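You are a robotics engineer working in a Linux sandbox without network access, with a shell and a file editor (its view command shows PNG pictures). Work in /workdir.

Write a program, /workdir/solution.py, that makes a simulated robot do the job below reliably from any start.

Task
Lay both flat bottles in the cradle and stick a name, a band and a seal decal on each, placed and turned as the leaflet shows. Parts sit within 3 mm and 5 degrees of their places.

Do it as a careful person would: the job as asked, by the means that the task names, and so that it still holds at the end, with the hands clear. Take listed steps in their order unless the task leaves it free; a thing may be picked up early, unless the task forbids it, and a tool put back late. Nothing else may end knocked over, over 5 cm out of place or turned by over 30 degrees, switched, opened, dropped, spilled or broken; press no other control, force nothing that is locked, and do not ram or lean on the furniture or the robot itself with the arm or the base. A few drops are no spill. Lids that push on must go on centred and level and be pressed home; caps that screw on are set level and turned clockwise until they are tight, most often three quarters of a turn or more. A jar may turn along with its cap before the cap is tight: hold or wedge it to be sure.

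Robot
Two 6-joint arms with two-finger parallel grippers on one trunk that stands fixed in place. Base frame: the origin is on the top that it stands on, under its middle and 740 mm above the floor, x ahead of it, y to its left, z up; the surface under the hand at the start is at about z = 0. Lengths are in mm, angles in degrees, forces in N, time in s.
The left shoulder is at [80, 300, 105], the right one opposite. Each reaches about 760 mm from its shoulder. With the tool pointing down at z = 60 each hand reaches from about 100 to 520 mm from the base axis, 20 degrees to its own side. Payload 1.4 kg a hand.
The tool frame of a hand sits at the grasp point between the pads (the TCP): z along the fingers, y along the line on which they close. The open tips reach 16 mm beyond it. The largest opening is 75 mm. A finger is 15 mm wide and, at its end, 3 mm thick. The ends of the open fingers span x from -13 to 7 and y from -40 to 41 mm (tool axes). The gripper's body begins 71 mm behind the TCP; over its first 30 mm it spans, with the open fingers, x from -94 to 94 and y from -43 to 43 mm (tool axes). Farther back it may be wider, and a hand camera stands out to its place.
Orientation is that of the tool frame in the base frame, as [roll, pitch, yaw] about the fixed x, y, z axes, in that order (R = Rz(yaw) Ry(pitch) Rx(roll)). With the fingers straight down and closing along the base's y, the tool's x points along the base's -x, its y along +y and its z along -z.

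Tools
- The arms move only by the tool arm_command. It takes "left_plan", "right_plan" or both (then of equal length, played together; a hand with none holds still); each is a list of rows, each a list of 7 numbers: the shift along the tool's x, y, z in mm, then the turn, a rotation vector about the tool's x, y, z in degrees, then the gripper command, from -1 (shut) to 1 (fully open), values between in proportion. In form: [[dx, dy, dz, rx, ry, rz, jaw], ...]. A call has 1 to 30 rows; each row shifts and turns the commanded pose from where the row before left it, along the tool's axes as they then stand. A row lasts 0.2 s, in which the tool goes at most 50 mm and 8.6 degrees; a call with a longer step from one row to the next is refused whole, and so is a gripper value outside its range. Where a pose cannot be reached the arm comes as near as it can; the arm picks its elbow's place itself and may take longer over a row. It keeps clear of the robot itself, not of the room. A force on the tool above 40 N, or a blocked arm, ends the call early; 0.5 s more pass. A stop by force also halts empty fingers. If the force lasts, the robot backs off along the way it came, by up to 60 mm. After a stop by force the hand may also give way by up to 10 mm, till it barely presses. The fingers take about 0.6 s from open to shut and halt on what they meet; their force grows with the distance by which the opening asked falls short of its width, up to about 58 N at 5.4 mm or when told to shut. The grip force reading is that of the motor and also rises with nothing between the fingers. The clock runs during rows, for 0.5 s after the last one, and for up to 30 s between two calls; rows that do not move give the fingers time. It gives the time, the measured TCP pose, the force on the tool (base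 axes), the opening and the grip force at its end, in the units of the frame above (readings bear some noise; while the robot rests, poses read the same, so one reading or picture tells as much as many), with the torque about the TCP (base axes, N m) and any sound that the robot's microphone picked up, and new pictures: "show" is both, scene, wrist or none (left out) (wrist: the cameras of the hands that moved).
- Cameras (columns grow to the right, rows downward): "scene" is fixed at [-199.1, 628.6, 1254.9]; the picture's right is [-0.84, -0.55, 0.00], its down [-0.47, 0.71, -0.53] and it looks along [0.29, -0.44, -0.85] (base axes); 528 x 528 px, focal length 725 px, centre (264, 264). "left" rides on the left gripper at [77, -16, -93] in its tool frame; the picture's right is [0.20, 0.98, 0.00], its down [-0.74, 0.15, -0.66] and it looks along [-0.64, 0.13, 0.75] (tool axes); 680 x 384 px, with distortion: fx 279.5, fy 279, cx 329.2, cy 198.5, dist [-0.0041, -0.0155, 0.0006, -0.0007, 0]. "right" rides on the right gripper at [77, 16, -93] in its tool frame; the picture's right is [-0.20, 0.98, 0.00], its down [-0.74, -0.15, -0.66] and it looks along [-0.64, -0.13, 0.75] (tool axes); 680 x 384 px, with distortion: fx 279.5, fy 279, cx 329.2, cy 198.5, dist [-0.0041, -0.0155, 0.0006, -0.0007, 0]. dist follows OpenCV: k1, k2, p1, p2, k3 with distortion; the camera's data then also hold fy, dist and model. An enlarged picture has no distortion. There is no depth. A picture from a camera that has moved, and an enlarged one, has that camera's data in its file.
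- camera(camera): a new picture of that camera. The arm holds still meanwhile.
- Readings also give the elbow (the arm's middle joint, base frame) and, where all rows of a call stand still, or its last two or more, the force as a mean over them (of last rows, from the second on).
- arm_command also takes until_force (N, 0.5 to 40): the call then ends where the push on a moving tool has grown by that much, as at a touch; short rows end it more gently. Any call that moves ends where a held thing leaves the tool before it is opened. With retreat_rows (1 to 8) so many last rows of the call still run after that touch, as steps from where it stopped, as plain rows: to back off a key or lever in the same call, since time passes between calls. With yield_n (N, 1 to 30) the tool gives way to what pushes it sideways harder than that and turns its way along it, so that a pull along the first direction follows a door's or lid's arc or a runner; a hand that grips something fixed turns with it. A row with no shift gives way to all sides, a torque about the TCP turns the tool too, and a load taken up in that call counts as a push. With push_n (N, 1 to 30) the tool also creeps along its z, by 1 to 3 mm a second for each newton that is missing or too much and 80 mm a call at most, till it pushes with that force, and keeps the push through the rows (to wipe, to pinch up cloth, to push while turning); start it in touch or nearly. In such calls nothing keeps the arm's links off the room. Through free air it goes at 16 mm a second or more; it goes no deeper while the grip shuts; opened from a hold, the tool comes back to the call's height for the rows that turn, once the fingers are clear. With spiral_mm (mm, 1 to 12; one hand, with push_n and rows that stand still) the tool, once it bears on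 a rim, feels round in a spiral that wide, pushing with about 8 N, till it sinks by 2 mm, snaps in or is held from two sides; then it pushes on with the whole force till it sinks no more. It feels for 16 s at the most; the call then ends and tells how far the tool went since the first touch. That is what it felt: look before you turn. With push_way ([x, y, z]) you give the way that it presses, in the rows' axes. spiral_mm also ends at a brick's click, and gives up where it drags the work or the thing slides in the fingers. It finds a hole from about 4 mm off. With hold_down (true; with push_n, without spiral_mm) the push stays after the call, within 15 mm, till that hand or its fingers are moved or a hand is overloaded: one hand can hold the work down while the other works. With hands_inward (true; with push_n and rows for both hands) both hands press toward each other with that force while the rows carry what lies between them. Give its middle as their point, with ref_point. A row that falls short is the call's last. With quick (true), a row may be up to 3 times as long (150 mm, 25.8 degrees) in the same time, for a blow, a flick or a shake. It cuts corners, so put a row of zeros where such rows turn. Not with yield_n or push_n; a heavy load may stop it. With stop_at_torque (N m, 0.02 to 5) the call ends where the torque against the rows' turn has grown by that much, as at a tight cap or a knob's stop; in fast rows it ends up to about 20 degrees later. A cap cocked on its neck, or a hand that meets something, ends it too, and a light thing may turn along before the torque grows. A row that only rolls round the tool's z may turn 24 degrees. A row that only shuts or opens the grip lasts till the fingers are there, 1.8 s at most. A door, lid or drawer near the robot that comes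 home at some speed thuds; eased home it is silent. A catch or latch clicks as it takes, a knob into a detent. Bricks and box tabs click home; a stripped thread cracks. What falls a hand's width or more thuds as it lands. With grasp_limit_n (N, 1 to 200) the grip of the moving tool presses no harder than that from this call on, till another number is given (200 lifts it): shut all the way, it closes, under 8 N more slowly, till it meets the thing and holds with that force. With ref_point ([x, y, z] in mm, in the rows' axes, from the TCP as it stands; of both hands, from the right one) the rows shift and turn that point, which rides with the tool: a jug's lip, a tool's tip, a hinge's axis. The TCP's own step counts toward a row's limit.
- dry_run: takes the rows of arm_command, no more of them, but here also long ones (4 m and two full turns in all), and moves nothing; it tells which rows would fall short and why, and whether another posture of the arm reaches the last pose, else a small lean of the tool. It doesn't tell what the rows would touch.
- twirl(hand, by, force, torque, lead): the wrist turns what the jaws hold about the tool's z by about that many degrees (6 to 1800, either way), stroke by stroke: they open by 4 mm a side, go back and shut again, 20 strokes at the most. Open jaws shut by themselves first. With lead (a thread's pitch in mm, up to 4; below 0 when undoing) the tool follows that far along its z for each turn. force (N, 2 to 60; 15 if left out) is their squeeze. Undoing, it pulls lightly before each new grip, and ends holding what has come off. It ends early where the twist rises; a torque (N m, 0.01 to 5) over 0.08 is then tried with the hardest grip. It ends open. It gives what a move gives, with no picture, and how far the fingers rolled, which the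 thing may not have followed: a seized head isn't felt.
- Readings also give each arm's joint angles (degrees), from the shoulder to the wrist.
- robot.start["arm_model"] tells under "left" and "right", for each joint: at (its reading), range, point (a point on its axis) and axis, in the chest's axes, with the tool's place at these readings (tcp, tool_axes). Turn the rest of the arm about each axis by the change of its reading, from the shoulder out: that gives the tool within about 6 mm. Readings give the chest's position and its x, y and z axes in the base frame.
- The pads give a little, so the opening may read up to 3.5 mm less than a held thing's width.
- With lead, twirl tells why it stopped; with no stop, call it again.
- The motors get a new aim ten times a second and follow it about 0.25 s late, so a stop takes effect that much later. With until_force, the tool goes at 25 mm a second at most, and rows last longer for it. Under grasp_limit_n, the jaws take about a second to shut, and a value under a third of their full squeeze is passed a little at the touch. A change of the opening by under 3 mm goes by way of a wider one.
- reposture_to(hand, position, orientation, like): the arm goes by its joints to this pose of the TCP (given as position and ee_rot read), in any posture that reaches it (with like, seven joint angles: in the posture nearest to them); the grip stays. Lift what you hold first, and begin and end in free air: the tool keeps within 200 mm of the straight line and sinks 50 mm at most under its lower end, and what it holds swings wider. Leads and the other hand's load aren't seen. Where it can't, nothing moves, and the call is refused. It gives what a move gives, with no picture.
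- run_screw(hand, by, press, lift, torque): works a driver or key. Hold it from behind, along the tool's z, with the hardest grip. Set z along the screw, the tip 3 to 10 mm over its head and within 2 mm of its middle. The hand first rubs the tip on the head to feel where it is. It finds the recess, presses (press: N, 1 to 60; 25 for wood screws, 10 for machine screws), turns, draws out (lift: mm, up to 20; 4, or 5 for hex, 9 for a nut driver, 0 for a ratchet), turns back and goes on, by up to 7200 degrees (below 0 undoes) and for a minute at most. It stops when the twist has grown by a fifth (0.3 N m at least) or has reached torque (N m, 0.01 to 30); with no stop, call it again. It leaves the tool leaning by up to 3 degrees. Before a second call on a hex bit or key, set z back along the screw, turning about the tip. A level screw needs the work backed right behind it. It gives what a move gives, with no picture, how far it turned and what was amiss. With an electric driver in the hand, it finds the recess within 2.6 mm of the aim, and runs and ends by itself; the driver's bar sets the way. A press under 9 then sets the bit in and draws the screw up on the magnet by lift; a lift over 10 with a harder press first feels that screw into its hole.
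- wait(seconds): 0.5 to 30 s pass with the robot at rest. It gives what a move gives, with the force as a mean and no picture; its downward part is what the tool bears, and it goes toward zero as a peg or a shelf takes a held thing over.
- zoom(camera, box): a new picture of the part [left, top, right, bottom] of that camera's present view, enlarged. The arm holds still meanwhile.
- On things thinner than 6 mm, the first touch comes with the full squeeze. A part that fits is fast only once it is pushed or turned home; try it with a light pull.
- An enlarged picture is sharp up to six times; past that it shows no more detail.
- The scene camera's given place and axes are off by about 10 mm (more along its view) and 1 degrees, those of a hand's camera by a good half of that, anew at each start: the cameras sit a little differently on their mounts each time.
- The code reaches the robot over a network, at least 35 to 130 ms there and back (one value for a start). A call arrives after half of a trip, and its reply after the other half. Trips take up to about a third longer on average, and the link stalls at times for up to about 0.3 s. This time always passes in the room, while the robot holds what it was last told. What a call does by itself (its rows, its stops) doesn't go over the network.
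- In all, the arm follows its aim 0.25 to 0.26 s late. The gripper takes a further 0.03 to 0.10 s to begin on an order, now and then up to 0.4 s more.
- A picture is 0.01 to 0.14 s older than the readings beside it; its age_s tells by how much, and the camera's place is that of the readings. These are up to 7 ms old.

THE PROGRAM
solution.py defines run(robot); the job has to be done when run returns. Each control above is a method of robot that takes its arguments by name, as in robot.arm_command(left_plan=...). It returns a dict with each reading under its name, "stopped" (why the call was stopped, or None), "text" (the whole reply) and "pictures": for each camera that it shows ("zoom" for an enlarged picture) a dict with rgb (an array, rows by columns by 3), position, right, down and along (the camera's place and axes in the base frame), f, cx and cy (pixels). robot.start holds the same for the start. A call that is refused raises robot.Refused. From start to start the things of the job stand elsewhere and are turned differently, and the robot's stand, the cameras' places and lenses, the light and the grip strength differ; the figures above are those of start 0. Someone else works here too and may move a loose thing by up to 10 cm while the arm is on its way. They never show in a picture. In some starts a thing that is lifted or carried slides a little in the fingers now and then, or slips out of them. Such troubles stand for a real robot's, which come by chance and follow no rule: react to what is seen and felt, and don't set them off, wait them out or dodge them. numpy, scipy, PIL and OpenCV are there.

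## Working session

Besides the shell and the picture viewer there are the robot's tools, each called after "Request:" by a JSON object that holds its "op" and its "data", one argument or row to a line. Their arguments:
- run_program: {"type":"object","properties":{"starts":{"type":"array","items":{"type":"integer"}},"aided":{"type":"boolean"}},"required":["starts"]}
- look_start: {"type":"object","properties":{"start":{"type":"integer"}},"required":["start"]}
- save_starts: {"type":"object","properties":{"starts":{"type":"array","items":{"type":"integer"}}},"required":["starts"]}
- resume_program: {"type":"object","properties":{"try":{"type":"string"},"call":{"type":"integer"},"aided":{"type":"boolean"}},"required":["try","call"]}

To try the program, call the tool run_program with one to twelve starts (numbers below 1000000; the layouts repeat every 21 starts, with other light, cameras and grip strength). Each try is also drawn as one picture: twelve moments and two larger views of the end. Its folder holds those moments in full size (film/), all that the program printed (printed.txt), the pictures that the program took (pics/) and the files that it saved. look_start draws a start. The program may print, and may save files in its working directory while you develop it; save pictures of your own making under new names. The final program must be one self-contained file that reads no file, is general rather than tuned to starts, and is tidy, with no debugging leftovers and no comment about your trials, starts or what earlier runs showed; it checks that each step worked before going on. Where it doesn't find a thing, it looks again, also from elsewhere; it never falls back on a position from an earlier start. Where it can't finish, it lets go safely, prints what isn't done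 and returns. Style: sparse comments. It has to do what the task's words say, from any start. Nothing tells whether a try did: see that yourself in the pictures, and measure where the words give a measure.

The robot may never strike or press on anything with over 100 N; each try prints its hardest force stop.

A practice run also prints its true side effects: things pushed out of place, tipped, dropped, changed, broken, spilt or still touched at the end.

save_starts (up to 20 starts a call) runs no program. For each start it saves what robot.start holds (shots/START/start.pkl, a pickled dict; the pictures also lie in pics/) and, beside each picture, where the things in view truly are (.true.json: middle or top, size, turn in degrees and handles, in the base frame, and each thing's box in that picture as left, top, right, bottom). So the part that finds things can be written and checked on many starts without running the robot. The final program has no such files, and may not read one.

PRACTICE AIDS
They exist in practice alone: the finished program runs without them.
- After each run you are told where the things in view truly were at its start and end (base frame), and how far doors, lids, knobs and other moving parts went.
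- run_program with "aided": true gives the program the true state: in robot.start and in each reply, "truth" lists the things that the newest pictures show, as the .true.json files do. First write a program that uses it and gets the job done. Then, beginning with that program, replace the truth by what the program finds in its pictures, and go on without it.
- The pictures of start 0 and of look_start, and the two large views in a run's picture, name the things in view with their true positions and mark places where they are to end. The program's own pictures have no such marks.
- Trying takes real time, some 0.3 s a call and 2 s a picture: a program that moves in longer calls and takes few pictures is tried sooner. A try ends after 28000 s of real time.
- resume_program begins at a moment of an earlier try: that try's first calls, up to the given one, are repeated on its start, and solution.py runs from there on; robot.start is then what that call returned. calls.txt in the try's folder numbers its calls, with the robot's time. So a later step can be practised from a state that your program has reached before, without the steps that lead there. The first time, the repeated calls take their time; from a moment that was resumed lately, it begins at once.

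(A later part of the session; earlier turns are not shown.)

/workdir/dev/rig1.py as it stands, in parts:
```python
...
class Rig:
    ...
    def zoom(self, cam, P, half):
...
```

```bash
cd /workdir && cat dev/belief.py dev/move.py
```

```text
# ---------------------------------------------------------------- where things and hands truly are

Fit = namedtuple("Fit", "x P hits surprise")
MASSES = [(1, (0, 0, 130), 1.3), (2, (-50, 0, 125), 1.0), (3, (-40, 0, 60), 0.45), (4, (0, 0, 0), 0.4),
          (5, (5, 0, 85), 0.7)]


def gravity_torque(hand, q):
    F, s = link_frames(hand, q), SIDE[hand]
    axes = [-s * F[0][:3, 2], F[1][:3, 1], F[2][:3, 1], F[3][:3, 1], -s * F[4][:3, 0], -s * F[5][:3, 2]]
    torque = np.zeros(6)
    for k, centre, mass in MASSES:
        p = apply(F[k], centre)
        for j in range(k + 1):
            d = p - F[j][:3, 3]
            torque[j] += 0.00981 * mass * (d[0] * axes[j][1] - d[1] * axes[j][0])
    return torque


class Stance:
    """An arm as its motors read it; `lag` is command less reading."""

    def __init__(self, hand, q, lag=np.zeros(6), gap=75.0):
        self.hand, self.q, self.gap = hand, q, gap
        self.load, self.push = gravity_torque(hand, q), np.tanh(lag / 0.2)


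class Belief:
    """Kalman filter over the arms' errors, the cameras' mounts and the places of things."""

    def __init__(self, mounts):
        self.mounts, self.at, self.rest, self.known = mounts, {}, {}, set()
        self.x, self.P = np.zeros(0), np.zeros((0, 0))
        for h in SIDE:
            self.set((h, "base"), (4, 4, 4, 0.9, 0.9, 0.9))
            self.set((h, "joint"), (1.2, 0.8, 1.0, 1.3, 1.3, 1.3))
            self.set((h, "sag"), (0.01, 0.06, 0.08, 0.3, 0.4, 0.4), (0, 0.06, 0.05, 0.4, 0.4, 0.4))
            self.set((h, "play"), (0.06,) * 6, (-0.14, -0.05, -0.04, -0.06, -0.05, -0.07))
            self.set((h, "mount"), (4, 4, 11, 0.6, 0.6, 0.6))
            self.set((h, "now"), (0.1,) * 6)

    def set(self, key, sigma, value=0.0):
        if key not in self.at:
            n = len(self.x)
            self.at[key] = np.arange(n, n + len(sigma))
            self.x, self.P = np.pad(self.x, (0, len(sigma))), np.pad(self.P, (0, len(sigma)))
        i = self.at[key]
        self.x[i], self.P[i], self.P[:, i] = value, 0, 0
        self.P[i, i] = np.square(sigma)
        self.known.add(key)

    def forget(self, key):
        """The states stay in place, unused until the thing is set anew."""
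        self.known.discard(key)

    def loosen(self, key, sigma):
        i = self.at[key]
        self.P[i, i] += np.square(sigma)

    def moved(self, hand, degrees):
        """The part of an arm's error that no model covers fades as the arm moves."""
        i, keep = self.at[hand, "now"], math.exp(-degrees / 25) * 0.9
        self.x[i] *= keep
        self.P[i] *= keep
        self.P[:, i] *= keep
        self.P[i, i] += 0.1 ** 2 * (1 - keep ** 2)

    def base(self, hand, x):
        foot = pose(None, (60, 300 * SIDE[hand], 0))
        return foot @ twist(x[self.at[hand, "base"]]) @ inv(foot)

    def bias(self, st, x):
        part = {k: x[self.at[st.hand, k]] for k in ("joint", "sag", "play", "now")}
        return part["joint"] + part["now"] + part["sag"] * st.load + part["play"] * st.push

    def tool(self, st, x=None):
        x = self.x if x is None else x
        return self.base(st.hand, x) @ forward(st.hand, st.q + self.bias(st, x))

    def joints(self, hand, T, lag=np.zeros(6)):
        """Readings at which the tool is truly at T."""
        q = inverse(hand, inv(self.base(hand, self.x)) @ T)
        return None if q is None else q - self.bias(Stance(hand, q, lag), self.x)

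    def mount(self, hand, x=None):
        return self.mounts[hand] @ twist((self.x if x is None else x)[self.at[hand, "mount"]])

    def camera(self, view, x=None):
        return self.tool(view.stance, x) @ self.mount(view.stance.hand, x)

    def thing(self, key, x=None):
        """A lying thing's pose in the room; a held one's pose in the tool's frame."""
        v = (self.x if x is None else x)[self.at[key]]
        return self.rest[key] @ twist(v) if key[0] == "held" else flat_pose(*v, self.rest.get(key, 0.0))

    def seen_from(self, view, key, x=None):
        x = self.x if x is None else x
        if key[0] in ("fingers", "held"):
            T = inv(self.mount(key[1], x))
            return T @ self.thing(key, x) if key[0] == "held" else T
        return inv(self.camera(view, x)) @ self.thing(key, x)

    def slope(self, view, key):
        """How a thing's pose in the camera's frame changes with the state."""
        parts = [key] if key in self.at else []
        parts += [(view.stance.hand, k) for k in ("mount", "base", "joint", "sag", "play", "now")]
        J, back = np.zeros((6, len(self.x))), inv(self.seen_from(view, key))
        for i in np.concatenate([self.at[k] for k in parts]):
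            x = self.x.copy()
            x[i] += 0.01
            D = self.seen_from(view, key, x) @ back
            J[:, i] = np.r_[D[:3, 3], D[2, 1], D[0, 2], D[1, 0]] / 0.01
        return J

    def attach(self, view, key):
        """A thing that was just placed by a picture shares the error of that picture's camera."""
        J, i = self.slope(view, key), self.at[key]
        weight = np.c_[np.eye(3), np.cross(np.eye(3), self.seen_from(view, key)[:3, 3]).T]
        weight = np.r_[weight, np.c_[np.zeros((3, 3)), 60 * np.eye(3)]]
        own, F = weight @ J[:, i], np.eye(len(self.x))
        J[:, i] = 0
        F[i] -= np.linalg.lstsq(own, weight @ J, rcond=None)[0]
        self.P = F @ self.P @ F.T

    def covered(self, view, Q, x=None):
        """Which points, given in the camera's frame, are hidden by fingers, arms or things."""
        boxes = [(self.seen_from(view, key, x) @ T, half) for key, (T, half) in view.screens]
        balls = np.c_[apply(inv(self.camera(view, x)), view.balls[:, :3]), view.balls[:, 3]]
        return (sample(view.mask, view.pixel(Q)) > 0.5) | behind_boxes(Q, boxes) | behind_balls(Q, balls)

    def contours(self, view, solids, x):
        """For each solid, the points of its outline that should be in sight."""
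        out = []
        for solid in solids:
            T = self.seen_from(view, solid.key, x)
            p, normal = outline(view, T, solid.corners)
            ok = p[:, 2] > solid.cut
            if solid.key[0] != "fingers" and len(p):
                ok &= ~self.covered(view, apply(T, p), x)
            if ok.any():
                out.append((solid, p[ok], normal[ok], view.pixel(apply(T, p[ok]))))
        return out

    def gradient(self, view, key, p, normal, x, slopes):
        Q = apply(self.seen_from(view, key, x), p)
        g = np.c_[normal, -(normal * Q[:, :2]).sum(1) / Q[:, 2]] * view.f[0] / Q[:, 2:]
        return view.pixel(Q), np.c_[g, np.cross(Q, g)] @ slopes[key]

    def search(self, view, solids, slopes):
        """Tries out the few ways in which the picture is most uncertain; gives the best state and its roughness."""
        parts = self.contours(view, solids, self.x)
        if sum(len(p) for _, p, _, _ in parts) < 12:
            return self.x, 0.0
        J = np.concatenate([np.stack([self.gradient(view, s.key, p, n * 0 + e, self.x, slopes)[1] for e in np.eye(2)], 1)
                            for s, p, n, _ in parts])
        root = np.linalg.cholesky(self.P)
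        U, S, Vt = np.linalg.svd(J.reshape(-1, len(self.x)) @ root, full_matrices=False)
        spread = S / math.sqrt(len(J))
        n = min(int((spread > 2).sum()), 4)
        if not n:
            return self.x, 3 * spread[0]
        step = max(2.5, (np.prod(6.6 * spread[:n]) / 30000) ** (1 / n))
        z = np.stack(np.meshgrid(*[np.arange(-int(3.3 * s / step), int(3.3 * s / step) + 1) * step / s
                                   for s in spread[:n]]), -1).reshape(-1, n)
        z = z[(z ** 2).sum(1) < 11].astype(np.float32)
        modes, score, k = (U[:, :n] * S[:n]).reshape(-1, 2, n).astype(np.float32), -0.4 * (z ** 2).sum(1), 0
        every = len(J) // 160 + 1
        for solid, p, normal, uv in parts:
            at = uv[::every].astype(np.float32) + np.einsum("nij,hj->hni", modes[k:k + len(p):every], z)
            fall = -(sample(colour_slope(view, solid.colour, 0.6 * step), at) * normal[::every]).sum(2)
            score += np.clip(fall / (2 * solid.least), -0.3, 1).sum(1)
            k += len(p)
        return self.x + root @ Vt[:n].T @ z[np.argmax(score)], 1.5 * step + 3 * spread[n]

    def fit(self, view, solids):
        """State and covariance that agree with the picture, and for each thing how many of its edge points did."""
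        slopes = {k: self.slope(view, k) for k in {s.key for s in solids}}
        x, reach = self.search(view, solids, slopes)
        x, reach, info = x.copy(), min(max(reach, 4.0), 14.0), np.linalg.inv(self.P)
        while True:
            found, hits = [], {}
            for solid, p, normal, uv in self.contours(view, solids, x):
                offset, steep = find_edges(colour_map(view, solid.colour), uv, normal, reach, solid.least)
                good = steep > 0
                found.append((solid.key, p[good], normal[good], (uv + normal * offset[:, None])[good], len(p)))
            for scale in (reach / 2.5, reach / 4, reach / 5):
                H, pull, hits = info.copy(), info @ (x - self.x), {}
                for key, p, normal, edge, tried in found:
                    uv, J = self.gradient(view, key, p, normal, x, slopes)
                    r = ((uv - edge) * normal).sum(1)
                    w = 1 / (1 + (r / scale) ** 2) ** 1.5 / (2.5 * scale) ** 2
                    H += J.T @ (J * w[:, None])
                    pull += J.T @ (w * r)
                    hits[key] = hits.get(key, 0) + np.array([(np.abs(r) < 1.1).sum(), tried])
                x -= np.linalg.solve(H, pull)
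            if reach <= 2.5:
                P = np.linalg.inv(H)
                return Fit(x, (P + P.T) / 2, hits, float((x - self.x) @ info @ (x - self.x)))
            reach = max(2.5, reach * 0.6)


# ---------------------------------------------------------------- moving the arms

TIP = np.array([-1.0, 0.0, 16.0])
SLACK = np.array([0.3, 0.75, 0.52, 0.55, 0.5, 0.38])  # how far each joint trails its command
DROOP = np.array([0.0, -0.05, -0.22, 0.0, -0.08, 0.0])
JOINT_SETS = [list(c) for n in (1, 2, 3, 4, 6) for c in itertools.combinations(range(6), n)]


class Trouble(Exception):
    pass


def read_pose(reply, hand):
    R = Rotation.from_euler("xyz", reply[hand + "_ee_rot"], degrees=True).as_matrix()
    return pose(R, reply[hand + "_position"])


def read_joints(reply, hand):
    q = np.delete(np.array(reply[hand + "_joint angles"], float), 2)
    solved = inverse(hand, read_pose(reply, hand))
    return q if solved is None or np.abs(solved - q).max() > 0.5 else (q + solved) / 2


def tip_error(now, goal):
    turn = untwist(pose(goal[:3, :3] @ now[:3, :3].T))[3:]
    return np.r_[apply(goal, TIP) - apply(now, TIP), turn]


def shifted(T, x=0.0, y=0.0, z=0.0):
    return pose(None, (x, y, z)) @ T


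class Arms:
    """Keeps track of both arms' commands and brings the tools to true poses."""

    def __init__(self, robot):
        self.robot, self.reply = robot, robot.start
        self.cmd = {h: self.q(h) for h in SIDE}
        self.gap = {h: self.opening(h) for h in SIDE}
        self.adrift = set(SIDE)
        self.lens = {h: View(robot.start["pictures"][h]) for h in SIDE}
        self.belief = Belief({h: inv(read_pose(self.reply, h)) @ self.lens[h].told for h in SIDE})

    def q(self, h):
        return read_joints(self.reply, h)

    def opening(self, h):
        return self.reply[h + "_finger_gap"]

    def stance(self, h):
        return Stance(h, self.q(h), self.cmd[h] - self.q(h), self.opening(h))

    def tool(self, h):
        return self.belief.tool(self.stance(h))

    def rows(self, h, start, plan, gaps):
        poses = [forward(h, q) for q in [start, *plan]]
        return [[*map(float, untwist(inv(a) @ b)), float(min(1.0, g / 37.5 - 1))]
                for a, b, g in zip(poses, poses[1:], gaps)]

    def send(self, h, plan, gaps=None, **options):
        """Plays joint commands, one a row; tells whether the arm went through with them."""
        gaps = [self.gap[h]] * len(plan) if gaps is None else gaps
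        before, done = self.q(h), True
        for k in range(0, len(plan), 30):
            rows = self.rows(h, self.cmd[h], plan[k:k + 30], gaps[k:k + 30])
            self.reply = self.robot.arm_command(**{h + "_plan": rows}, **options)
            self.cmd[h], self.gap[h] = plan[k + len(rows) - 1], gaps[k + len(rows) - 1]
            if self.reply["stopped"] or "out of reach" in self.reply["text"]:
                note("stopped:", self.reply["stopped"] or self.reply["text"][:400])
                self.cmd[h], done = self.q(h), False
                self.adrift.add(h)
                break
        self.belief.moved(h, np.abs(self.q(h) - before).max())
        return done

    def grip(self, h, gap, **options):
        self.send(h, [self.cmd[h]], [gap], **options)

    def resync(self, h):
        """Rows are relative, so after a stop the command is set anew as an absolute pose."""
        T = forward(h, self.cmd[h])
        angles = Rotation.from_matrix(T[:3, :3]).as_euler("xyz", degrees=True)
        try:
            self.reply = self.robot.reposture_to(hand=h, position=T[:3, 3].tolist(), orientation=angles.tolist(),
                                                 like=np.insert(self.cmd[h], 2, 0).tolist())
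            self.adrift.discard(h)
        except self.robot.Refused:
            pass

    def follow(self, h, way, mm=35.0):
        """Goes along a path that is straight in the joints."""
        plan = []
        for a, b in zip(way, way[1:]):
            n = int(np.abs(b - a).max() / 8) + 1
            while True:
                qs = [a + (b - a) * k / n for k in range(1, n + 1)]
                steps = np.array(self.rows(h, a, qs, [0] * n))
                if (np.linalg.norm(steps[:, :3], axis=1).max() < mm
                        and np.linalg.norm(steps[:, 3:6], axis=1).max() < 8.2):
                    break
                n += 1
            plan += qs
        done = self.send(h, plan + plan[-1:])
        if done and h in self.adrift:
            self.resync(h)
        return done

    def glide(self, h, targets, mm=5.0, gaps=None, **options):
        """Goes in straight lines through true poses, each joint led by its slack. Gaps: one for each pose."""
        A, at, cmd, plan = self.tool(h), self.q(h), self.cmd[h], []
        for T in targets:
            v = untwist(inv(A) @ T)
            n = 1 if gaps else int(max(np.linalg.norm(v[:3]) / mm, np.linalg.norm(v[3:]) / 4)) + 1
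            for k in range(1, n + 1):
                q = self.belief.joints(h, A @ twist(v * k / n), cmd - at)
                if joint_room(q) < 0.3 or np.abs(q - at).max() > 25:
                    raise Trouble("a pose is out of reach")
                moving = np.abs(q - at) > 0.15
                cmd = np.where(moving, q + np.sign(q - at) * SLACK * 0.9 + DROOP, cmd)
                at = np.where(moving, q, at)
                plan.append(np.clip(cmd, LIMITS[:, 0] + 0.3, LIMITS[:, 1] - 0.3))
            A = T
        if gaps:
            return self.send(h, plan + plan[-1:], [self.gap[h], *gaps], **options)
        return self.send(h, plan + plan[-1:], **options)

    def settle(self, h, T, tol=0.9, tries=8):
        """Nudges as few joints as will do, since each one moves in small jerks. Gives the tip's distance."""
        weight = np.array([1, 1, 1, 0.55, 0.55, 0.55])
        for left in range(tries, -1, -1):
            miss = tip_error(self.tool(h), T)
            off = np.linalg.norm(miss[:3])
            if not left or off > 15 or (off < tol and np.linalg.norm(miss[3:]) < 1.5):
                note("  settle", tries - left, miss.round(1))
                return off
            q, best = self.q(h), (np.inf, None)
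            J = np.array([tip_error(forward(h, q), forward(h, q + e * 0.01)) * 100 * weight for e in np.eye(6)]).T
            for joints in JOINT_SETS:
                A, step = J[:, joints], np.zeros(6)
                step[joints] = np.linalg.solve(A.T @ A + 0.05 * np.eye(len(joints)), A.T @ (miss * weight))
                cost = np.sum((J @ step - miss * weight) ** 2) + 0.13 ** 2 * np.sum(A ** 2)
                if cost < best[0] and np.abs(step[joints]).min() > 0.12 and joint_room(q + step) > 1.1:
                    best = cost, step
            if best[1] is None:
                return off
            step, lag = best[1], self.cmd[h] - q - DROOP
            lead = np.maximum(SLACK * 0.9, np.sign(step) * lag - 0.5 * np.abs(step)) * np.sign(step)
            cmd = q + DROOP + np.where(step != 0, step + lead, np.clip(lag, -0.6 * SLACK, 0.6 * SLACK))
            if not self.send(h, [cmd, cmd]):
                return off

    def reach(self, h, T, mm=5.0, tol=0.9, tries=8):
        if not self.glide(h, [T], mm):
            raise Trouble("the %s arm was stopped" % h)
        return self.settle(h, T, tol, tries)
```

```bash
cd /workdir && cat dev/eyes.py dev/devtools.py dev/load.py tmp/exp.py tmp/vpf.py
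```

```text
# ---------------------------------------------------------------- looking

class Eyes(Arms):
    """Finds the things and keeps the belief up to date."""

    def __init__(self, robot):
        super().__init__(robot)
        self.stock = {side: list(DECALS) for side in SIDE}
        self.seated, self.leaflet = set(), None

    def things(self, h=None):
        keys = [CRADLE] + [(kind, side) for kind in ("feeder", "bottle") for side in SIDE] + [("held", h)]
        return [k for k in keys if k in self.belief.known]

    def solids(self, key):
        if key == CRADLE:
            return cradle_solids()
        if key[0] == "feeder":
            return feeder_solids(key[1], [k for k in self.stock[key[1]] if k != "seal"])
        return [Solid(key, BOTTLE, "red", 18)]

    def body(self, h):
        return arm_balls(h, self.q(h), hand_balls(h, self.opening(h)))

    def shoot(self, h, window=None):
        if window is None:
            picture = self.robot.camera(camera=h)["pictures"][h]
        else:
            picture = self.robot.zoom(camera=h, box=window)["pictures"]["zoom"]
        view = View(picture, self.stance(h))
        view.balls = np.r_[MAST, self.body(OTHER[h]), self.body(h)[:12]]
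        return self.prepare(view)

    def prepare(self, view):
        h = view.stance.hand
        view.mask = finger_mask(view, self.belief.mount(h), view.stance.gap)
        view.screens = [(key, b) for key in self.things(h) for b in screens_of(key)]
        return view

    def accept(self, fit):
        self.belief.x, self.belief.P = fit.x, fit.P

    def find_fingers(self, views):
        """The camera's place on the hand, from the fingers' outline against the brighter backgrounds."""
        h, view = views[0].stance.hand, copy.copy(views[0])
        grey = np.sort([v.rgb.mean(2) for v in views], 0)[-2].astype(np.float32)
        view.maps = {"dark": -cv2.GaussianBlur(np.minimum(grey, np.median(grey[:190])), (0, 0), 0.6)}
        fit = self.belief.fit(view, finger_solids(h, view.stance.gap))
        good, tried = fit.hits.get(("fingers", h), (0, 1))
        note("fingers", h, good, tried, fit.x[self.belief.at[h, "mount"]])
        if good > 0.7 * tried:
            self.accept(fit)
        return good > 0.7 * tried

    def update(self, view, keys=None):
        """Fits the known things to a picture. Gives those that were confirmed and those that were missed."""
        keys, missed = self.things(view.stance.hand) if keys is None else keys, set()
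        for key in keys:
            self.belief.loosen(key, 0.04)
        while keys:
            fit = self.belief.fit(view, [s for key in keys for s in self.solids(key)])
            share = {key: good / tried for key, (good, tried) in fit.hits.items() if tried >= 12}
            note("  fit", {k: v.tolist() for k, v in fit.hits.items()}, round(fit.surprise, 1))
            if not share:
                break
            worst = min(share, key=share.get)
            if share[worst] > 0.3 and fit.surprise < 45:
                if sum(good for good, _ in fit.hits.values()) < 25:
                    break
                self.accept(fit)
                return {key for key, (good, _) in fit.hits.items() if good >= 25}, missed
            keys = [key for key in share if key != worst]
            missed.add(worst)
        return set(), missed

    def region(self, key):
        x, y = PLAN[..., 0], PLAN[..., 1]
        region = (x > 40) & (x < 460)
        if key != CRADLE:
            middle = self.belief.thing(CRADLE)[1, 3] if CRADLE in self.belief.known else 0.0
            region &= SIDE[key[1]] * (y - middle) > 20
        for other in self.things():
            if other != key and other[0] == key[0]:
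                region &= np.linalg.norm(PLAN - self.belief.thing(other)[:2, 3], axis=2) > 70
        return region

    def detect(self, view, key):
        """Looks for a thing anywhere in the picture, and takes it into the belief if its edges bear that out."""
        z, parts = pattern(key[0], self.stock.get(key[-1], ()))
        plan = plan_view(view, self.belief.camera(view), z)
        yaws = range(-180, 180, 5) if key[0] == "feeder" and len(parts) > 2 else range(-90, 90, 5)
        score, place = best_match([plan], parts, yaws, self.region(key))
        if score < 0.55:
            return False
        before, fits = copy.deepcopy(self.belief), []
        view.screens = [s for s in view.screens if s[0] != key]
        for turned in ((0, 1) if key[0] == "bottle" else (0,)):
            x, y, yaw = place
            shift = -26 * turned * rot("z", yaw)[:2, 0]
            self.belief.set(key, (3.5, 3.5, 2.5), (x + shift[0], y + shift[1], wrap(yaw + 180 * turned)))
            self.belief.rest[key] = 0.0
            self.belief.attach(view, key)
            fit = self.belief.fit(view, self.solids(key))
            good, tried = fit.hits.get(key, (0, 1))
            fits.append((good / tried - 0.06 * turned, good, fit))
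        share, good, fit = max(fits, key=lambda f: f[0])
        note("  detect", key, round(score, 2), place, [(round(f[0], 2), int(f[1])) for f in fits], fit.x[self.belief.at[key]])
        if share < 0.55 or good < 40:
            self.belief = before
            return False
        self.accept(fit)
        self.prepare(view)
        return True

    def find_leaflet(self, views):
        z, parts = pattern("leaflet")
        plans = [plan_view(v, self.belief.camera(v), z) for v in views]
        score, place = best_match(plans, parts, range(-30, 31, 3), PLAN[..., 0] > 300)
        note("leaflet", round(score, 2), place)
        self.leaflet = flat_pose(*place) if score > 0.4 else None


def note(*a):
    print(*a)


def dump(name, obj):
    import pickle
    pickle.dump(obj, open(name + ".pkl", "wb"))


np.set_printoptions(precision=2, suppress=True, linewidth=170)
import sys,os
def load(*names):
    g={}
    exec(compile('\n'.join(open(f'/workdir/dev/{n}.py').read() for n in names),'sol','exec'),g)
    g['np'].set_printoptions(precision=2,suppress=True,linewidth=170)
    return g
def view_pose(A, h, sp, points, dist, rng, clear=28):
    M, lens, middle, options = A.belief.mount(h), A.lens[h], points.mean(0), []
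    mask = finger_mask(lens, M, A.gap[h], 4)
    for _ in range(4000):
        tilt, reach = rng.uniform(0, 50), dist * rng.uniform(0.8, 1.25)
        D = rot("z", rng.uniform(0, 360)) @ rot("y", 180 - tilt)
        R = D @ rot("z", rng.uniform(0, 360)) @ rot("x", rng.uniform(-25, 8)) @ rot("y", rng.uniform(-22, 22))
        C = pose(R, middle - D[:, 2] * reach)
        if joint_room(inverse(h, C @ inv(M))) < 4: continue
        uv = lens.pixel(apply(inv(C), points))
        seen = (lens.inside(uv, 12) & (sample(mask, uv) < 0.5)).mean()
        q = A.belief.joints(h, C @ inv(M))
        if q is not None: options.append((150 * (1 - seen) + tilt + 0.1 * np.abs(q - A.q(h)).max() + 40 * abs(reach / dist - 1), q, tilt, seen, C[:3,3]))
    
    for cost, q, *x in sorted(options, key=lambda o: o[0]):
        if joint_room(q) > 4 and sp.clearance(q) > clear:
            pass
            return q
def patch(x,y,a,b): return np.array([(x+i*a,y+j*b,30) for i in (-1,-.5,0,.5,1) for j in (-1,-.5,0,.5,1)],float)
PARK=np.array([-50,-15,85,70,90,0.])
def run(robot):
    A=Arms(robot); rng=np.random.default_rng(0); data=[]
    boxes=[box(np.eye(4),(60,-600,0),(700,600,85)),box(pose(rot('y',27),(345,0,0)),(0,-420,-20),(100,420,300))]
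    def space(h): o=OTHER[h]; return Space(h,boxes,arm_balls(o,A.q(o),hand_balls(o,75)),hand_balls(h,75))
    def go(h,q): A.follow(h,space(h).path(A.cmd[h],q,25))
    def shot(h,tag,box=None):
        r=robot.camera(camera=h) if box is None else robot.zoom(camera=h,box=box)
        data.append((tag,h,A.q(h),A.cmd[h]-A.q(h),A.opening(h),r['pictures'][h if box is None else 'zoom'],r.get('truth')))
    for h in SIDE:
        A.follow(h,[A.cmd[h],np.array([A.cmd[h][0],-12,93,83,90,0])])
        go(h,PARK)
    for h in SIDE:
        s=SIDE[h]
        for tg,dist in ((patch(280,380*s,130,130),340),(patch(160,470*s,110,70),300),(patch(250,200*s,130,130),340),(patch(230,30*s,150,130),340)):
            q=view_pose(A,h,space(h),tg,dist,rng)
            go(h,q); shot(h,'survey')
        T=A.tool(h)
        for k in range(4):
            T=shifted(T,*rng.normal(size=3)*6); A.reach(h,T)
        for g in (75,30,0):
            A.grip(h,g); shot(h,'finger',[200,90,530,276])
        A.grip(h,75)
        go(h,PARK)
    dump('data',dict(data=data,mounts=A.belief.mounts,truth=robot.start.get('truth')))
def view_pose(A, h, sp, points, dist, rng, clear=28):
    M, lens, middle, options = A.belief.mount(h), A.lens[h], points.mean(0), []
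    mask = finger_mask(lens, M, A.gap[h], 4)
    for _ in range(4000):
        tilt, reach = rng.uniform(0, 50), dist * rng.uniform(0.8, 1.25)
        D = rot("z", rng.uniform(0, 360)) @ rot("y", 180 - tilt)
        R = D @ rot("z", rng.uniform(0, 360)) @ rot("x", rng.uniform(-25, 8)) @ rot("y", rng.uniform(-22, 22))
        C = pose(R, middle - D[:, 2] * reach)
        if joint_room(inverse(h, C @ inv(M))) < 4: continue
        uv = lens.pixel(apply(inv(C), points))
        seen = (lens.inside(uv, 12) & (sample(mask, uv) < 0.5)).mean()
        q = A.belief.joints(h, C @ inv(M))
        if q is not None: options.append((150 * (1 - seen) + tilt + 0.1 * np.abs(q - A.q(h)).max() + 40 * abs(reach / dist - 1), q, tilt, seen, C[:3,3]))
    print(len(options))
    for cost, q, *x in sorted(options, key=lambda o: o[0]):
        if joint_room(q) > 4 and sp.clearance(q) > clear:
            print(q,x)
            return q
def patch(x,y,a,b): return np.array([(x+i*a,y+j*b,30) for i in (-1,-.5,0,.5,1) for j in (-1,-.5,0,.5,1)],float)
```

```bash
cd /workdir && cat dev/rig1.py; cat tmp/s1.py; echo ------; cat tmp/b1.py; echo -----; cat tmp/b2.py; echo ----; cat tmp/ov.py; cat dev/layouts.py
```

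```text
def read_pose(r, hand):
    return pose(Rotation.from_euler("xyz", r[hand + "_ee_rot"], degrees=True).as_matrix(), r[hand + "_position"])


def read_q(r, hand):
    q = np.delete(np.array(r[hand + "_joint angles"], float), 2)
    other = inverse(hand, read_pose(r, hand))
    return q if other is None or np.abs(other - q).max() > 0.5 else (q + other) / 2


def pinch_rotation(heading, pitch, skew, flip):
    R = rot("z", heading) @ rot("y", pitch) @ np.array([[0, 0, 1], [1, 0, 0], [0, 1, 0.0]]) @ rot("y", skew)
    return R @ rot("z", 180) if flip else R


TIP = np.array([0.5, 0, 16.0])
MOUNT_R = {}
for h_, s_ in SIDE.items():
    u_, _, vt_ = np.linalg.svd(np.array([[0.2026 * s_, -0.7385, -0.6432], [0.9793, 0.1526 * s_, 0.1332 * s_], [0, -0.6568, 0.7541]]))
    MOUNT_R[h_] = pose(u_ @ vt_, (77.4, -16 * s_, -92.5))


class Rig:
    def __init__(self, robot, state=None):
        self.robot, self.r = robot, robot.start
        self.cmd = {h: read_pose(self.r, h) for h in SIDE}
        self.gap = {h: self.r[h + "_finger_gap"] for h in SIDE}
        self.belief = Belief(MOUNT_R)
        self.leaflet = None
        self.left_on = {h: ["name", "band", "seal"] for h in SIDE}
        self.log = []

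    def q(self, h):
        return read_q(self.r, h)

    def stance(self, h):
        return Stance(h, self.q(h), inverse(h, self.cmd[h]) - self.q(h), self.r[h + "_finger_gap"])

    def tool(self, h):
        return self.belief.tool(self.stance(h))

    def boxes(self):
        T = self.belief.thing
        B = [box(T("cradle"), (-96, -112, 0), (92, 112, 44)), box(T("cradle"), (138, -60, 0), (162, 60, 56)),
             box(np.eye(4), (490, -700, 0), (700, 700, 72))]
        for h in SIDE:
            B.append(box(T(("feeder", h)), (-61, -66, 72), (41, 66, 76)))
            B.append(box(T(("feeder", h)), (-41, -66, 0), (41, 66, 76)))
            B.append(box(T(("bottle", h)), (-87, -29, 0), (87, 29, 34)))
        B.append(box(self.leaflet @ pose(rot("y", 27), (-96, 0, 0)), (0, -210, -20), (100, 210, 300)))
        return B

    def screens(self, key, colour, x):
        T, B = self.belief.thing, [box(np.eye(4), (-45, -45, 0), (45, 45, 90))]
        for h in SIDE:
            B.append(box(T(("feeder", h), x), (-39, -64, 0), (39, 64, 74)))
            if colour != "warm":
                for k in self.left_on[h]:
                    a, b, (cx, cy) = DECALS[k][:3]
                    B.append(box(T(("feeder", h), x), (cx - a / 2 - 1, cy - b / 2 - 1, 77), (cx + a / 2 + 1, cy + b / 2 + 1, 77.5)))
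        for s in (1, -1):
            for t in (1, -1):
                for c in (40, -72):
                    B.append(box(T("cradle", x), (c - 8, 68 * s + 33 * t - 3, 0), (c + 8, 68 * s + 33 * t + 3, 40)))
            B.append(box(T("cradle", x), (-91, 68 * s - 22, 0), (-85, 68 * s + 22, 40)))
        return B

    def space(self, h, gap=None):
        o = OTHER[h]
        return Space(h, self.boxes(), arm_balls(o, self.q(o), hand_balls(self.gap[o])), hand_balls(self.gap[h] if gap is None else gap))

    def send(self, h, poses, gap=None, **kw):
        if gap is not None:
            self.gap[h] = gap
        rows, q0 = [], self.q(h)
        for T in poses:
            rows.append([*untwist(inv(self.cmd[h]) @ T), min(1.0, self.gap[h] / 37.5 - 1)])
            self.cmd[h] = T
        for k in range(0, len(rows), 30):
            self.r = self.robot.arm_command(**{h + "_plan": [[float(x) for x in r] for r in rows[k:k + 30]]}, **(kw if k + 30 >= len(rows) else {}))
            if self.r["stopped"]:
                print("STOPPED", self.r["stopped"])
                self.cmd[h] = read_pose(self.r, h)
                break
        self.belief.moved(h, np.abs(self.q(h) - q0).max())
        return self.r

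    def aim(self, h, T):
        return forward(h, self.belief.joints(h, T))

    def line(self, h, Ts, mm=20, deg=6, **kw):
        A, poses = self.cmd[h], []
        for T in (Ts if isinstance(Ts, list) else [Ts]):
            B = self.aim(h, T)
            v = untwist(inv(A) @ B)
            n = int(max(np.linalg.norm(v[:3]) / mm, np.linalg.norm(v[3:]) / deg)) + 1
            poses += [A @ twist(v * k / n) for k in range(1, n + 1)]
            A = B
        return self.send(h, poses, **kw)

    def settle(self, h, T, tol=0.8, tries=6, point=TIP):
        for n in range(tries):
            now = self.tool(h)
            miss = apply(T, point) - apply(now, point)
            if np.linalg.norm(miss) < tol:
                break
            if np.linalg.norm(miss) > 15:
                break
            want = pose(now[:3, :3], now[:3, 3] + miss)
            d = self.belief.joints(h, want) - self.belief.joints(h, now)
            q, cmd = self.q(h), inverse(h, self.cmd[h])
            lag = cmd - q
            band = np.array([0.25, 0.55, 0.45, 0.55, 0.35, 0.35])
            lead = np.where(d * lag > 0, np.maximum(np.abs(lag), band * 0.8), band * 0.8) * np.sign(d)
            self.send(h, [forward(h, np.where(np.abs(d) > 0.06, q + d + lead, cmd))] * 2)
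        miss = apply(T, point) - apply(self.tool(h), point)
        print("  settle", n, miss.round(1))
        return miss

    def travel(self, h, goal, **kw):
        start = inverse(h, self.cmd[h])
        way = self.space(h).path(start, goal)
        if way is None:
            raise RuntimeError("no path")
        poses = []
        for a, b in zip(way, way[1:]):
            n = int(np.abs(b - a).max() / 8) + 1
            while True:
                Ts = [forward(h, a + (b - a) * k / n) for k in range(n + 1)]
                v = np.array([untwist(inv(A) @ B) for A, B in zip(Ts, Ts[1:])])
                if np.linalg.norm(v[:, :3], axis=1).max() < 35 and np.linalg.norm(v[:, 3:], axis=1).max() < 8.2:
                    break
                n += 1
            poses += Ts[1:]
        return self.send(h, poses + poses[-1:], **kw)

    def shoot(self, h):
        v = View(self.robot.camera(camera=h)["pictures"][h], self.stance(h))
        v.mask = finger_mask(v, self.belief.mount(h), v.stance.gap, 5)
        return v

    def look(self, h, reach=8, solids=None):
        v = self.shoot(h)
        solids = solids or cradle_solids() + sum((feeder_solids(k, [d for d in self.left_on[k] if d != "seal"]) for k in SIDE), [])
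        before = self.tool(h)
        x, P, hits, chi, found, r = self.belief.fit(v, solids, self.screens, reach)
        self.belief.x, self.belief.P = x, P
        print("look", h, {k: a.tolist() for k, a in hits.items()}, round(chi, 1), (apply(self.tool(h), TIP) - apply(before, TIP)).round(1))
        return v

    def view_pose(self, h, target, dist, rng, clear=28, near=True):
        best, sp, q0 = None, self.space(h), self.q(h)
        for _ in range(600):
            R = rot("z", rng.uniform(-180, 180)) @ rot("y", 180 - rng.uniform(0, 50)) @ rot("z", rng.uniform(-180, 180))
            d = R @ MOUNT_R[h][:3, :3] @ np.array([0, -0.33, 0.94])
            if d[2] > -0.75:
                continue
            q = inverse(h, pose(R, target - d * dist - R @ MOUNT_R[h][:3, 3]))
            if joint_room(q) < 5:
                continue
            cost = np.abs(q - q0).max() + 60 * d[2] if near else rng.random()
            if (best is None or cost < best[0]) and sp.clearance(q) > clear:
                best = cost, q
        return best[1]

    def zoom(self, cam, P, half):
        if cam == "scene":
            v = View(self.scene)
        else:
            v = View(self.robot.start["pictures"][cam] if "pictures" in self.robot.start and cam in self.robot.start["pictures"] else self.pic0[cam], self.stance(cam))
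        Q = apply(inv(self.belief.camera(v)), P)
        u, w = v.pixel(Q)
        a = half * v.f[0] / Q[2]
        b = a * v.size[0] / v.size[1]
        return self.robot.zoom(camera=cam, box=[int(max(0, u - b)), int(max(0, w - a)), int(min(v.size[0], u + b)), int(min(v.size[1], w + a))])


def setup_truth(rig, truth):
    B = rig.belief
    y0 = [t for t in truth if t["name"] == "decal squeegee"][0]["centre"][1]
    B.set("cradle", (0.3, 0.3, 0.1), (165, y0, 0))
    for t in truth:
        h = "left" if t["centre"][1] > y0 else "right"
        v = (t["centre"][0], t["centre"][1], t["yaw"] + 90)
        if t["name"] == "decal feeder":
            B.set(("feeder", h), (0.4, 0.4, 0.4), v)
        if t["name"] == "flat red bottle":
            B.set(("bottle", h), (0.4, 0.4, 0.4), v)
        if t["name"] == "leaflet":
            rig.leaflet = flat_pose(*v)
    rig.scene = rig.robot.start["pictures"]["scene"]
    rig.pic0 = rig.robot.start["pictures"]


def save_state(rig, name):
    import pickle
    d = dict(rig.__dict__)
    d.pop("robot")
    d["belief"] = dict(rig.belief.__dict__)
    pickle.dump(d, open(name + ".pkl", "wb"))


def load_state(rig, path):
    import pickle
    d = pickle.load(open(path, "rb")) if isinstance(path, str) else pickle.loads(path)
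    rig.belief.__dict__.update(d.pop("belief"))
    rig.__dict__.update(d)


def watch(rig, h, target, direction, dist, clear=20, avoid=None):
    rng = np.random.default_rng(0)
    best, sp = None, rig.space(h)
    if avoid is not None:
        sp.fixed = np.r_[sp.fixed, avoid]
    direction = np.array(direction, float) / np.linalg.norm(direction)
    for _ in range(3000):
        d = direction + rng.normal(size=3) * 0.15
        d /= np.linalg.norm(d)
        a = MOUNT_R[h][:3, :3] @ np.array([rng.uniform(-0.5, 0.5), rng.uniform(-0.45, -0.3), 1])
        a /= np.linalg.norm(a)
        R = Rotation.from_rotvec(d * rng.uniform(-np.pi, np.pi)).as_matrix() @ Rotation.align_vectors([d], [a])[0].as_matrix()
        dd = dist * rng.uniform(0.9, 1.3)
        q = rig.belief.joints(h, pose(R, target - d * dd - R @ MOUNT_R[h][:3, 3]))
        if joint_room(q) < 5:
            continue
        cost = np.linalg.norm(d - direction) + dd / dist * 0.3
        if (best is None or cost < best[0]) and sp.clearance(q) > clear:
            best = cost, q
    return best[1]


def tip_pose(F, x, y, z, pitch, skew=0, flip=0):
    R = pinch_rotation(0, pitch, skew, flip)
    return F @ pose(R, np.array([x, y, z]) - R @ TIP)


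def bow(pitch, end):
    """Reach and height, per unit length, of a strip clamped at `pitch` whose end is pushed up to the slope `end`."""
    if end >= pitch:
        return math.cos(math.radians(pitch)), math.sin(math.radians(pitch))
    u = (np.arange(60) + 0.5) / 60
    angle = np.radians(end + (pitch - end) * u * u)
    ds = u / np.sqrt(np.sin(angle) - math.sin(math.radians(end)))
    return (ds * np.cos(angle)).sum() / ds.sum(), (ds * np.sin(angle)).sum() / ds.sum()
import sys; sys.path.insert(0,'dev')
from load import load; G=load('kin','room','cam','edge','things','belief','move','eyes','devtools'); globals().update(G)
from layouts import layout
import pickle,glob,time,re
PARK=np.array([-50,-15,85,70,90,0.])
def replay(f):
    D=pickle.load(open(f,'rb')); s=int(re.search(r'start(\d+)',f).group(1))%21
    class R: start=pickle.load(open(f'shots/{s}/start.pkl','rb'))
    E=Eyes(R); E.belief=Belief(D['mounts']); views=[]
    for h in SIDE:
        V=[View(d[5],Stance(h,d[2],d[3],d[4])) for d in D['data'] if d[0]=='survey' and d[1]==h]
        E.find_fingers(V)
        for v in V[::-1]:
            E.belief.moved(h,50); v.balls=np.r_[MAST,arm_balls(h,v.stance.q,hand_balls(h,75))[:12]]
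            E.prepare(v); E.update(v)
            for key in (CRADLE,('feeder',h),('bottle',h)):
                if key not in E.belief.known: E.detect(v,key)
        views+=V
    E.find_leaflet(views)
    return E,views,layout(s)
def report(E,L):
    B=E.belief; out=''
    if CRADLE not in B.known: return 'no cradle'
    A=flat_pose(165,L['y0'],0)@inv(B.thing(CRADLE)); out+=f"gauge {B.x[B.at[CRADLE]]-(165,L['y0'],0)} "
    for k in [(a,h) for a in ('feeder','bottle') for h in SIDE]:
        if k not in B.known: out+=f' MISSING {k}'; continue
        T=A@B.thing(k); out+=f" {k[0][0]}{k[1][0]} {(np.r_[T[:2,3],yaw_of(T)]-L[k]).round(1)}"
    if E.leaflet is not None:
        T=inv(flat_pose(*L['leaflet']))@A@E.leaflet; out+=f" leaf {np.r_[T[:2,3],yaw_of(T)].round()}"
    return out
if __name__=='__main__':
    fs=sorted(glob.glob('runs/02[89]_start*/data.pkl'))
    if len(sys.argv)>1: fs=[f for f in fs if f'start{sys.argv[1]}/' in f]
    else: G['note']=lambda *a:None
    for f in fs:
        t=time.time(); E,V,L=replay(f); print(f[9:16],report(E,L),round(time.time()-t,1))
------
exec(open('tmp/s1.py').read().split("if __name__")[0]); exec(open('tmp/ov.py').read())
G['note']=lambda *a:None
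items=[]
for f in sorted(glob.glob('runs/02[89]_start*/data.pkl')):
    E,V,L=replay(f); B=E.belief
    A=B.thing(CRADLE)@inv(flat_pose(165,L['y0'],0))
    for h in SIDE:
        if ('bottle',h) in B.known: B.forget(('bottle',h))
    B.P*=9
    for rep in range(2):
      for v in V:
        B.moved(v.stance.hand,50); E.prepare(v); E.update(v)
        if rep:
            A=B.thing(CRADLE)@inv(flat_pose(165,L['y0'],0))
            for h in SIDE:
                T=inv(B.camera(v))@A@flat_pose(*L['bottle',h])
                p,n=outline(v,T,BOTTLE)
                if len(p) and (~B.covered(v,apply(T,p))).sum()>70:
                    u=View(dict(rgb=v.rgb,f=v.f[0],fy=v.f[1],cx=v.c[0]+.5,cy=v.c[1]+.5,dist=v.dist,right=[1,0,0],down=[0,1,0],along=[0,0,1],position=[0,0,0]))
                    items.append((v.rgb,v.mask,T))
    print(f,report(E,L),len(items))
pickle.dump(items,open('tmp/bottles.pkl','wb'))
-----
import sys; sys.path.insert(0,'dev')
from load import load; G=load('kin','room','cam','edge','things'); globals().update(G)
import pickle
exec(open('tmp/ov.py').read())
I=pickle.load(open('tmp/bottles.pkl','rb')); lens=View(pickle.load(open('shots/0/start.pkl','rb'))['pictures']['left'])
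ims=[]
for rgb,mask,T in I[:12]:
    X,Y=np.meshgrid(np.arange(-110,110,0.5),np.arange(50,-50,-0.5))
    im=sample(rgb,lens.pixel(apply(T,np.dstack([X,Y,X*0+17]))))[...,::-1].copy()
    c=inv(T)[:3,3].round(); cv2.putText(im,str(c),(3,14),0,0.5,(0,255,255),1); ims.append(im)
sheet(ims,3,'tmp/b.png')
----
def overlay(E,v,keys=None,scale=1,reach=3):
    B=E.belief; im=cv2.resize(v.rgb[...,::-1],None,fx=scale,fy=scale,interpolation=cv2.INTER_CUBIC)
    for s,p,n,uv in B.contours(v,[s for k in (keys or E.things(v.stance.hand)) for s in E.solids(k)],B.x):
        off,st=find_edges(colour_map(v,s.colour),uv,n,reach,s.least)
        for u,o,t in zip(uv,off,st):
            cv2.circle(im,tuple((((u+.5)*scale-.5)*16).round().astype(int)),14,(0,255,0) if t>0 and abs(o)<1.1 else (0,255,255) if t>0 else (255,0,255),-1,cv2.LINE_AA,4)
    return im
def sheet(ims,n,name='tmp/a.png'):
    h=max(i.shape[0] for i in ims); w=max(i.shape[1] for i in ims)
    P=[np.pad(i,((0,h-i.shape[0]),(0,w-i.shape[1]),(0,0))) for i in ims]
    while len(P)%n: P.append(P[0]*0)
    cv2.imwrite(name,np.vstack([np.hstack(P[k:k+n]) for k in range(0,len(P),n)]))
import json
import functools
@functools.cache
def layout(s):
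    T={}
    for c in ['scene','left','right']:
        for t in json.load(open(f'/workdir/shots/{s}/pics/000_{c}.true.json'))['things']:
            T[(t['name'],tuple(t['centre']))]=t
    L={'y0':{2:-60}.get(s)}
    for (n,c),t in T.items():
        if n=='decal squeegee': L['y0']=c[1]
    for (n,c),t in T.items():
        h='left' if c[1]>L['y0'] else 'right'
        if n=='decal feeder': L['feeder',h]=(c[0],c[1],t['yaw']+90)
        if n=='flat red bottle': L['bottle',h]=(c[0],c[1],t['yaw']+90)
        if n=='leaflet': L['leaflet']=(c[0],c[1],t['yaw']+90)
        for k in ('name','band','seal'):
            if n.endswith(k+' decal'): L[k,h]=c[:2]
    return L
```

View /workdir/start0/pics/000_scene.png

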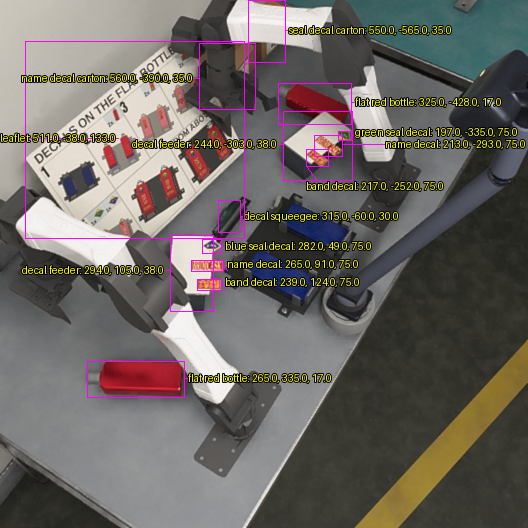

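```bash
cd /workdir && ls tmp | head -150 | tr '\n' ' '; echo; ls runs | tr '\n' ' '
```

```text
008_start11_fit.pkl a.png b.png b1.py b2.py bottles.pkl d1.py d2.py d3.py d4.py d5.py d6.py exp.py exp_pinch.py f1.py flip.py geo.py geo2.py grid.py km.py m0.png m1.png m2.png m3.png mont.py ov.py s1.py s2.py t1.py t2.py t3.py t4.py t5.py up.py vp.py vpf.py 
002_start1 003_start8 004_start3 005_start18 006_start11 007_start11 008_start11 008_start4 009_start11 010_start4 011_start4 012_start4 013_start4 014_start4 015_start4 016_start4 017_start4 018_start4 019_start4 020_start4 021_start4 022_start4 023_start4 024_start1 024_start12 024_start15 024_start4 024_start7 025_start4 026_start7 027_start7 028_start7 028_start8 029_start21 029_start22 029_start24 029_start26 029_start30 029_start32 029_start33 029_start37 029_start39 029_start40 
```

```bash
cd /workdir && ls runs/002_start1 runs/002_start1/pics runs/003_start8/pics runs/004_start3/pics| head -120 | tr '\n' ' '; cat runs/002_start1/calls.txt | head -30
```

```text
runs/002_start1: pics  runs/002_start1/pics: 000_left.json 000_left.png 000_right.json 000_right.png 000_scene.json 000_scene.png  runs/003_start8/pics: 000_left.json 000_left.png 000_right.json 000_right.png 000_scene.json 000_scene.png 001_zoom.json 001_zoom.png 002_zoom.json 002_zoom.png 003_zoom.json 003_zoom.png 004_zoom.json 004_zoom.png 005_zoom.json 005_zoom.png 006_zoom.json 006_zoom.png 007_zoom.json 007_zoom.png 008_zoom.json 008_zoom.png 009_zoom.json 009_zoom.png 010_zoom.json 010_zoom.png  runs/004_start3/pics: 000_left.json 000_left.png 000_right.json 000_right.png 000_scene.json 000_scene.png 054_left.json 054_left.png 056_left.json 056_left.png 057_left.json 057_left.png 058_left.json 058_left.png 059_left.json 059_left.png 060_left.json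 060_left.png 061_zoom.json 061_zoom.png 062_zoom.json 062_zoom.png cat: runs/002_start1/calls.txt: No such file or directory
```

```bash
cd /workdir && cat tmp/grid.py; python -c "
import cv2,glob
for f in sorted(glob.glob('runs/003_start8/pics/*zoom.png')+glob.glob('runs/004_start3/pics/*zoom.png')): print(f,cv2.imread(f).shape)"
```

```text
import sys,cv2,numpy as np
out=sys.argv[1]; n=int(sys.argv[2]); fs=sys.argv[3:]
ims=[cv2.imread(f) for f in fs]
h=max(i.shape[0] for i in ims); w=max(i.shape[1] for i in ims)
P=[]
for f,i in zip(fs,ims):
    c=np.zeros((h,w,3),np.uint8); c[:i.shape[0],:i.shape[1]]=i
    cv2.putText(c,f.split('/')[-1][:-4],(3,14),0,0.5,(0,255,255),1)
    P.append(c)
while len(P)%n: P.append(np.zeros((h,w,3),np.uint8))
cv2.imwrite(out,np.vstack([np.hstack(P[k:k+n]) for k in range(0,len(P),n)]))
runs/003_start8/pics/001_zoom.png (528, 528, 3)
runs/003_start8/pics/002_zoom.png (528, 528, 3)
runs/003_start8/pics/003_zoom.png (528, 528, 3)
runs/003_start8/pics/004_zoom.png (528, 528, 3)
runs/003_start8/pics/005_zoom.png (528, 528, 3)
runs/003_start8/pics/006_zoom.png (528, 528, 3)
runs/003_start8/pics/007_zoom.png (528, 528, 3)
runs/003_start8/pics/008_zoom.png (528, 528, 3)
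runs/003_start8/pics/009_zoom.png (528, 528, 3)
runs/003_start8/pics/010_zoom.png (528, 528, 3)
runs/004_start3/pics/061_zoom.png (385, 680, 3)
runs/004_start3/pics/062_zoom.png (385, 680, 3)
```

View /workdir/runs/004_start3/pics/061_zoom.png

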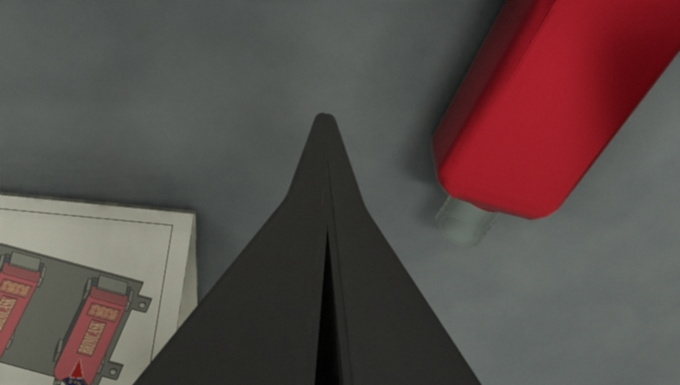

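```bash
cd /workdir && python tmp/grid.py tmp/a.png 3 runs/003_start8/pics/00[1-6]_zoom.png
```

```text
(no output)
```

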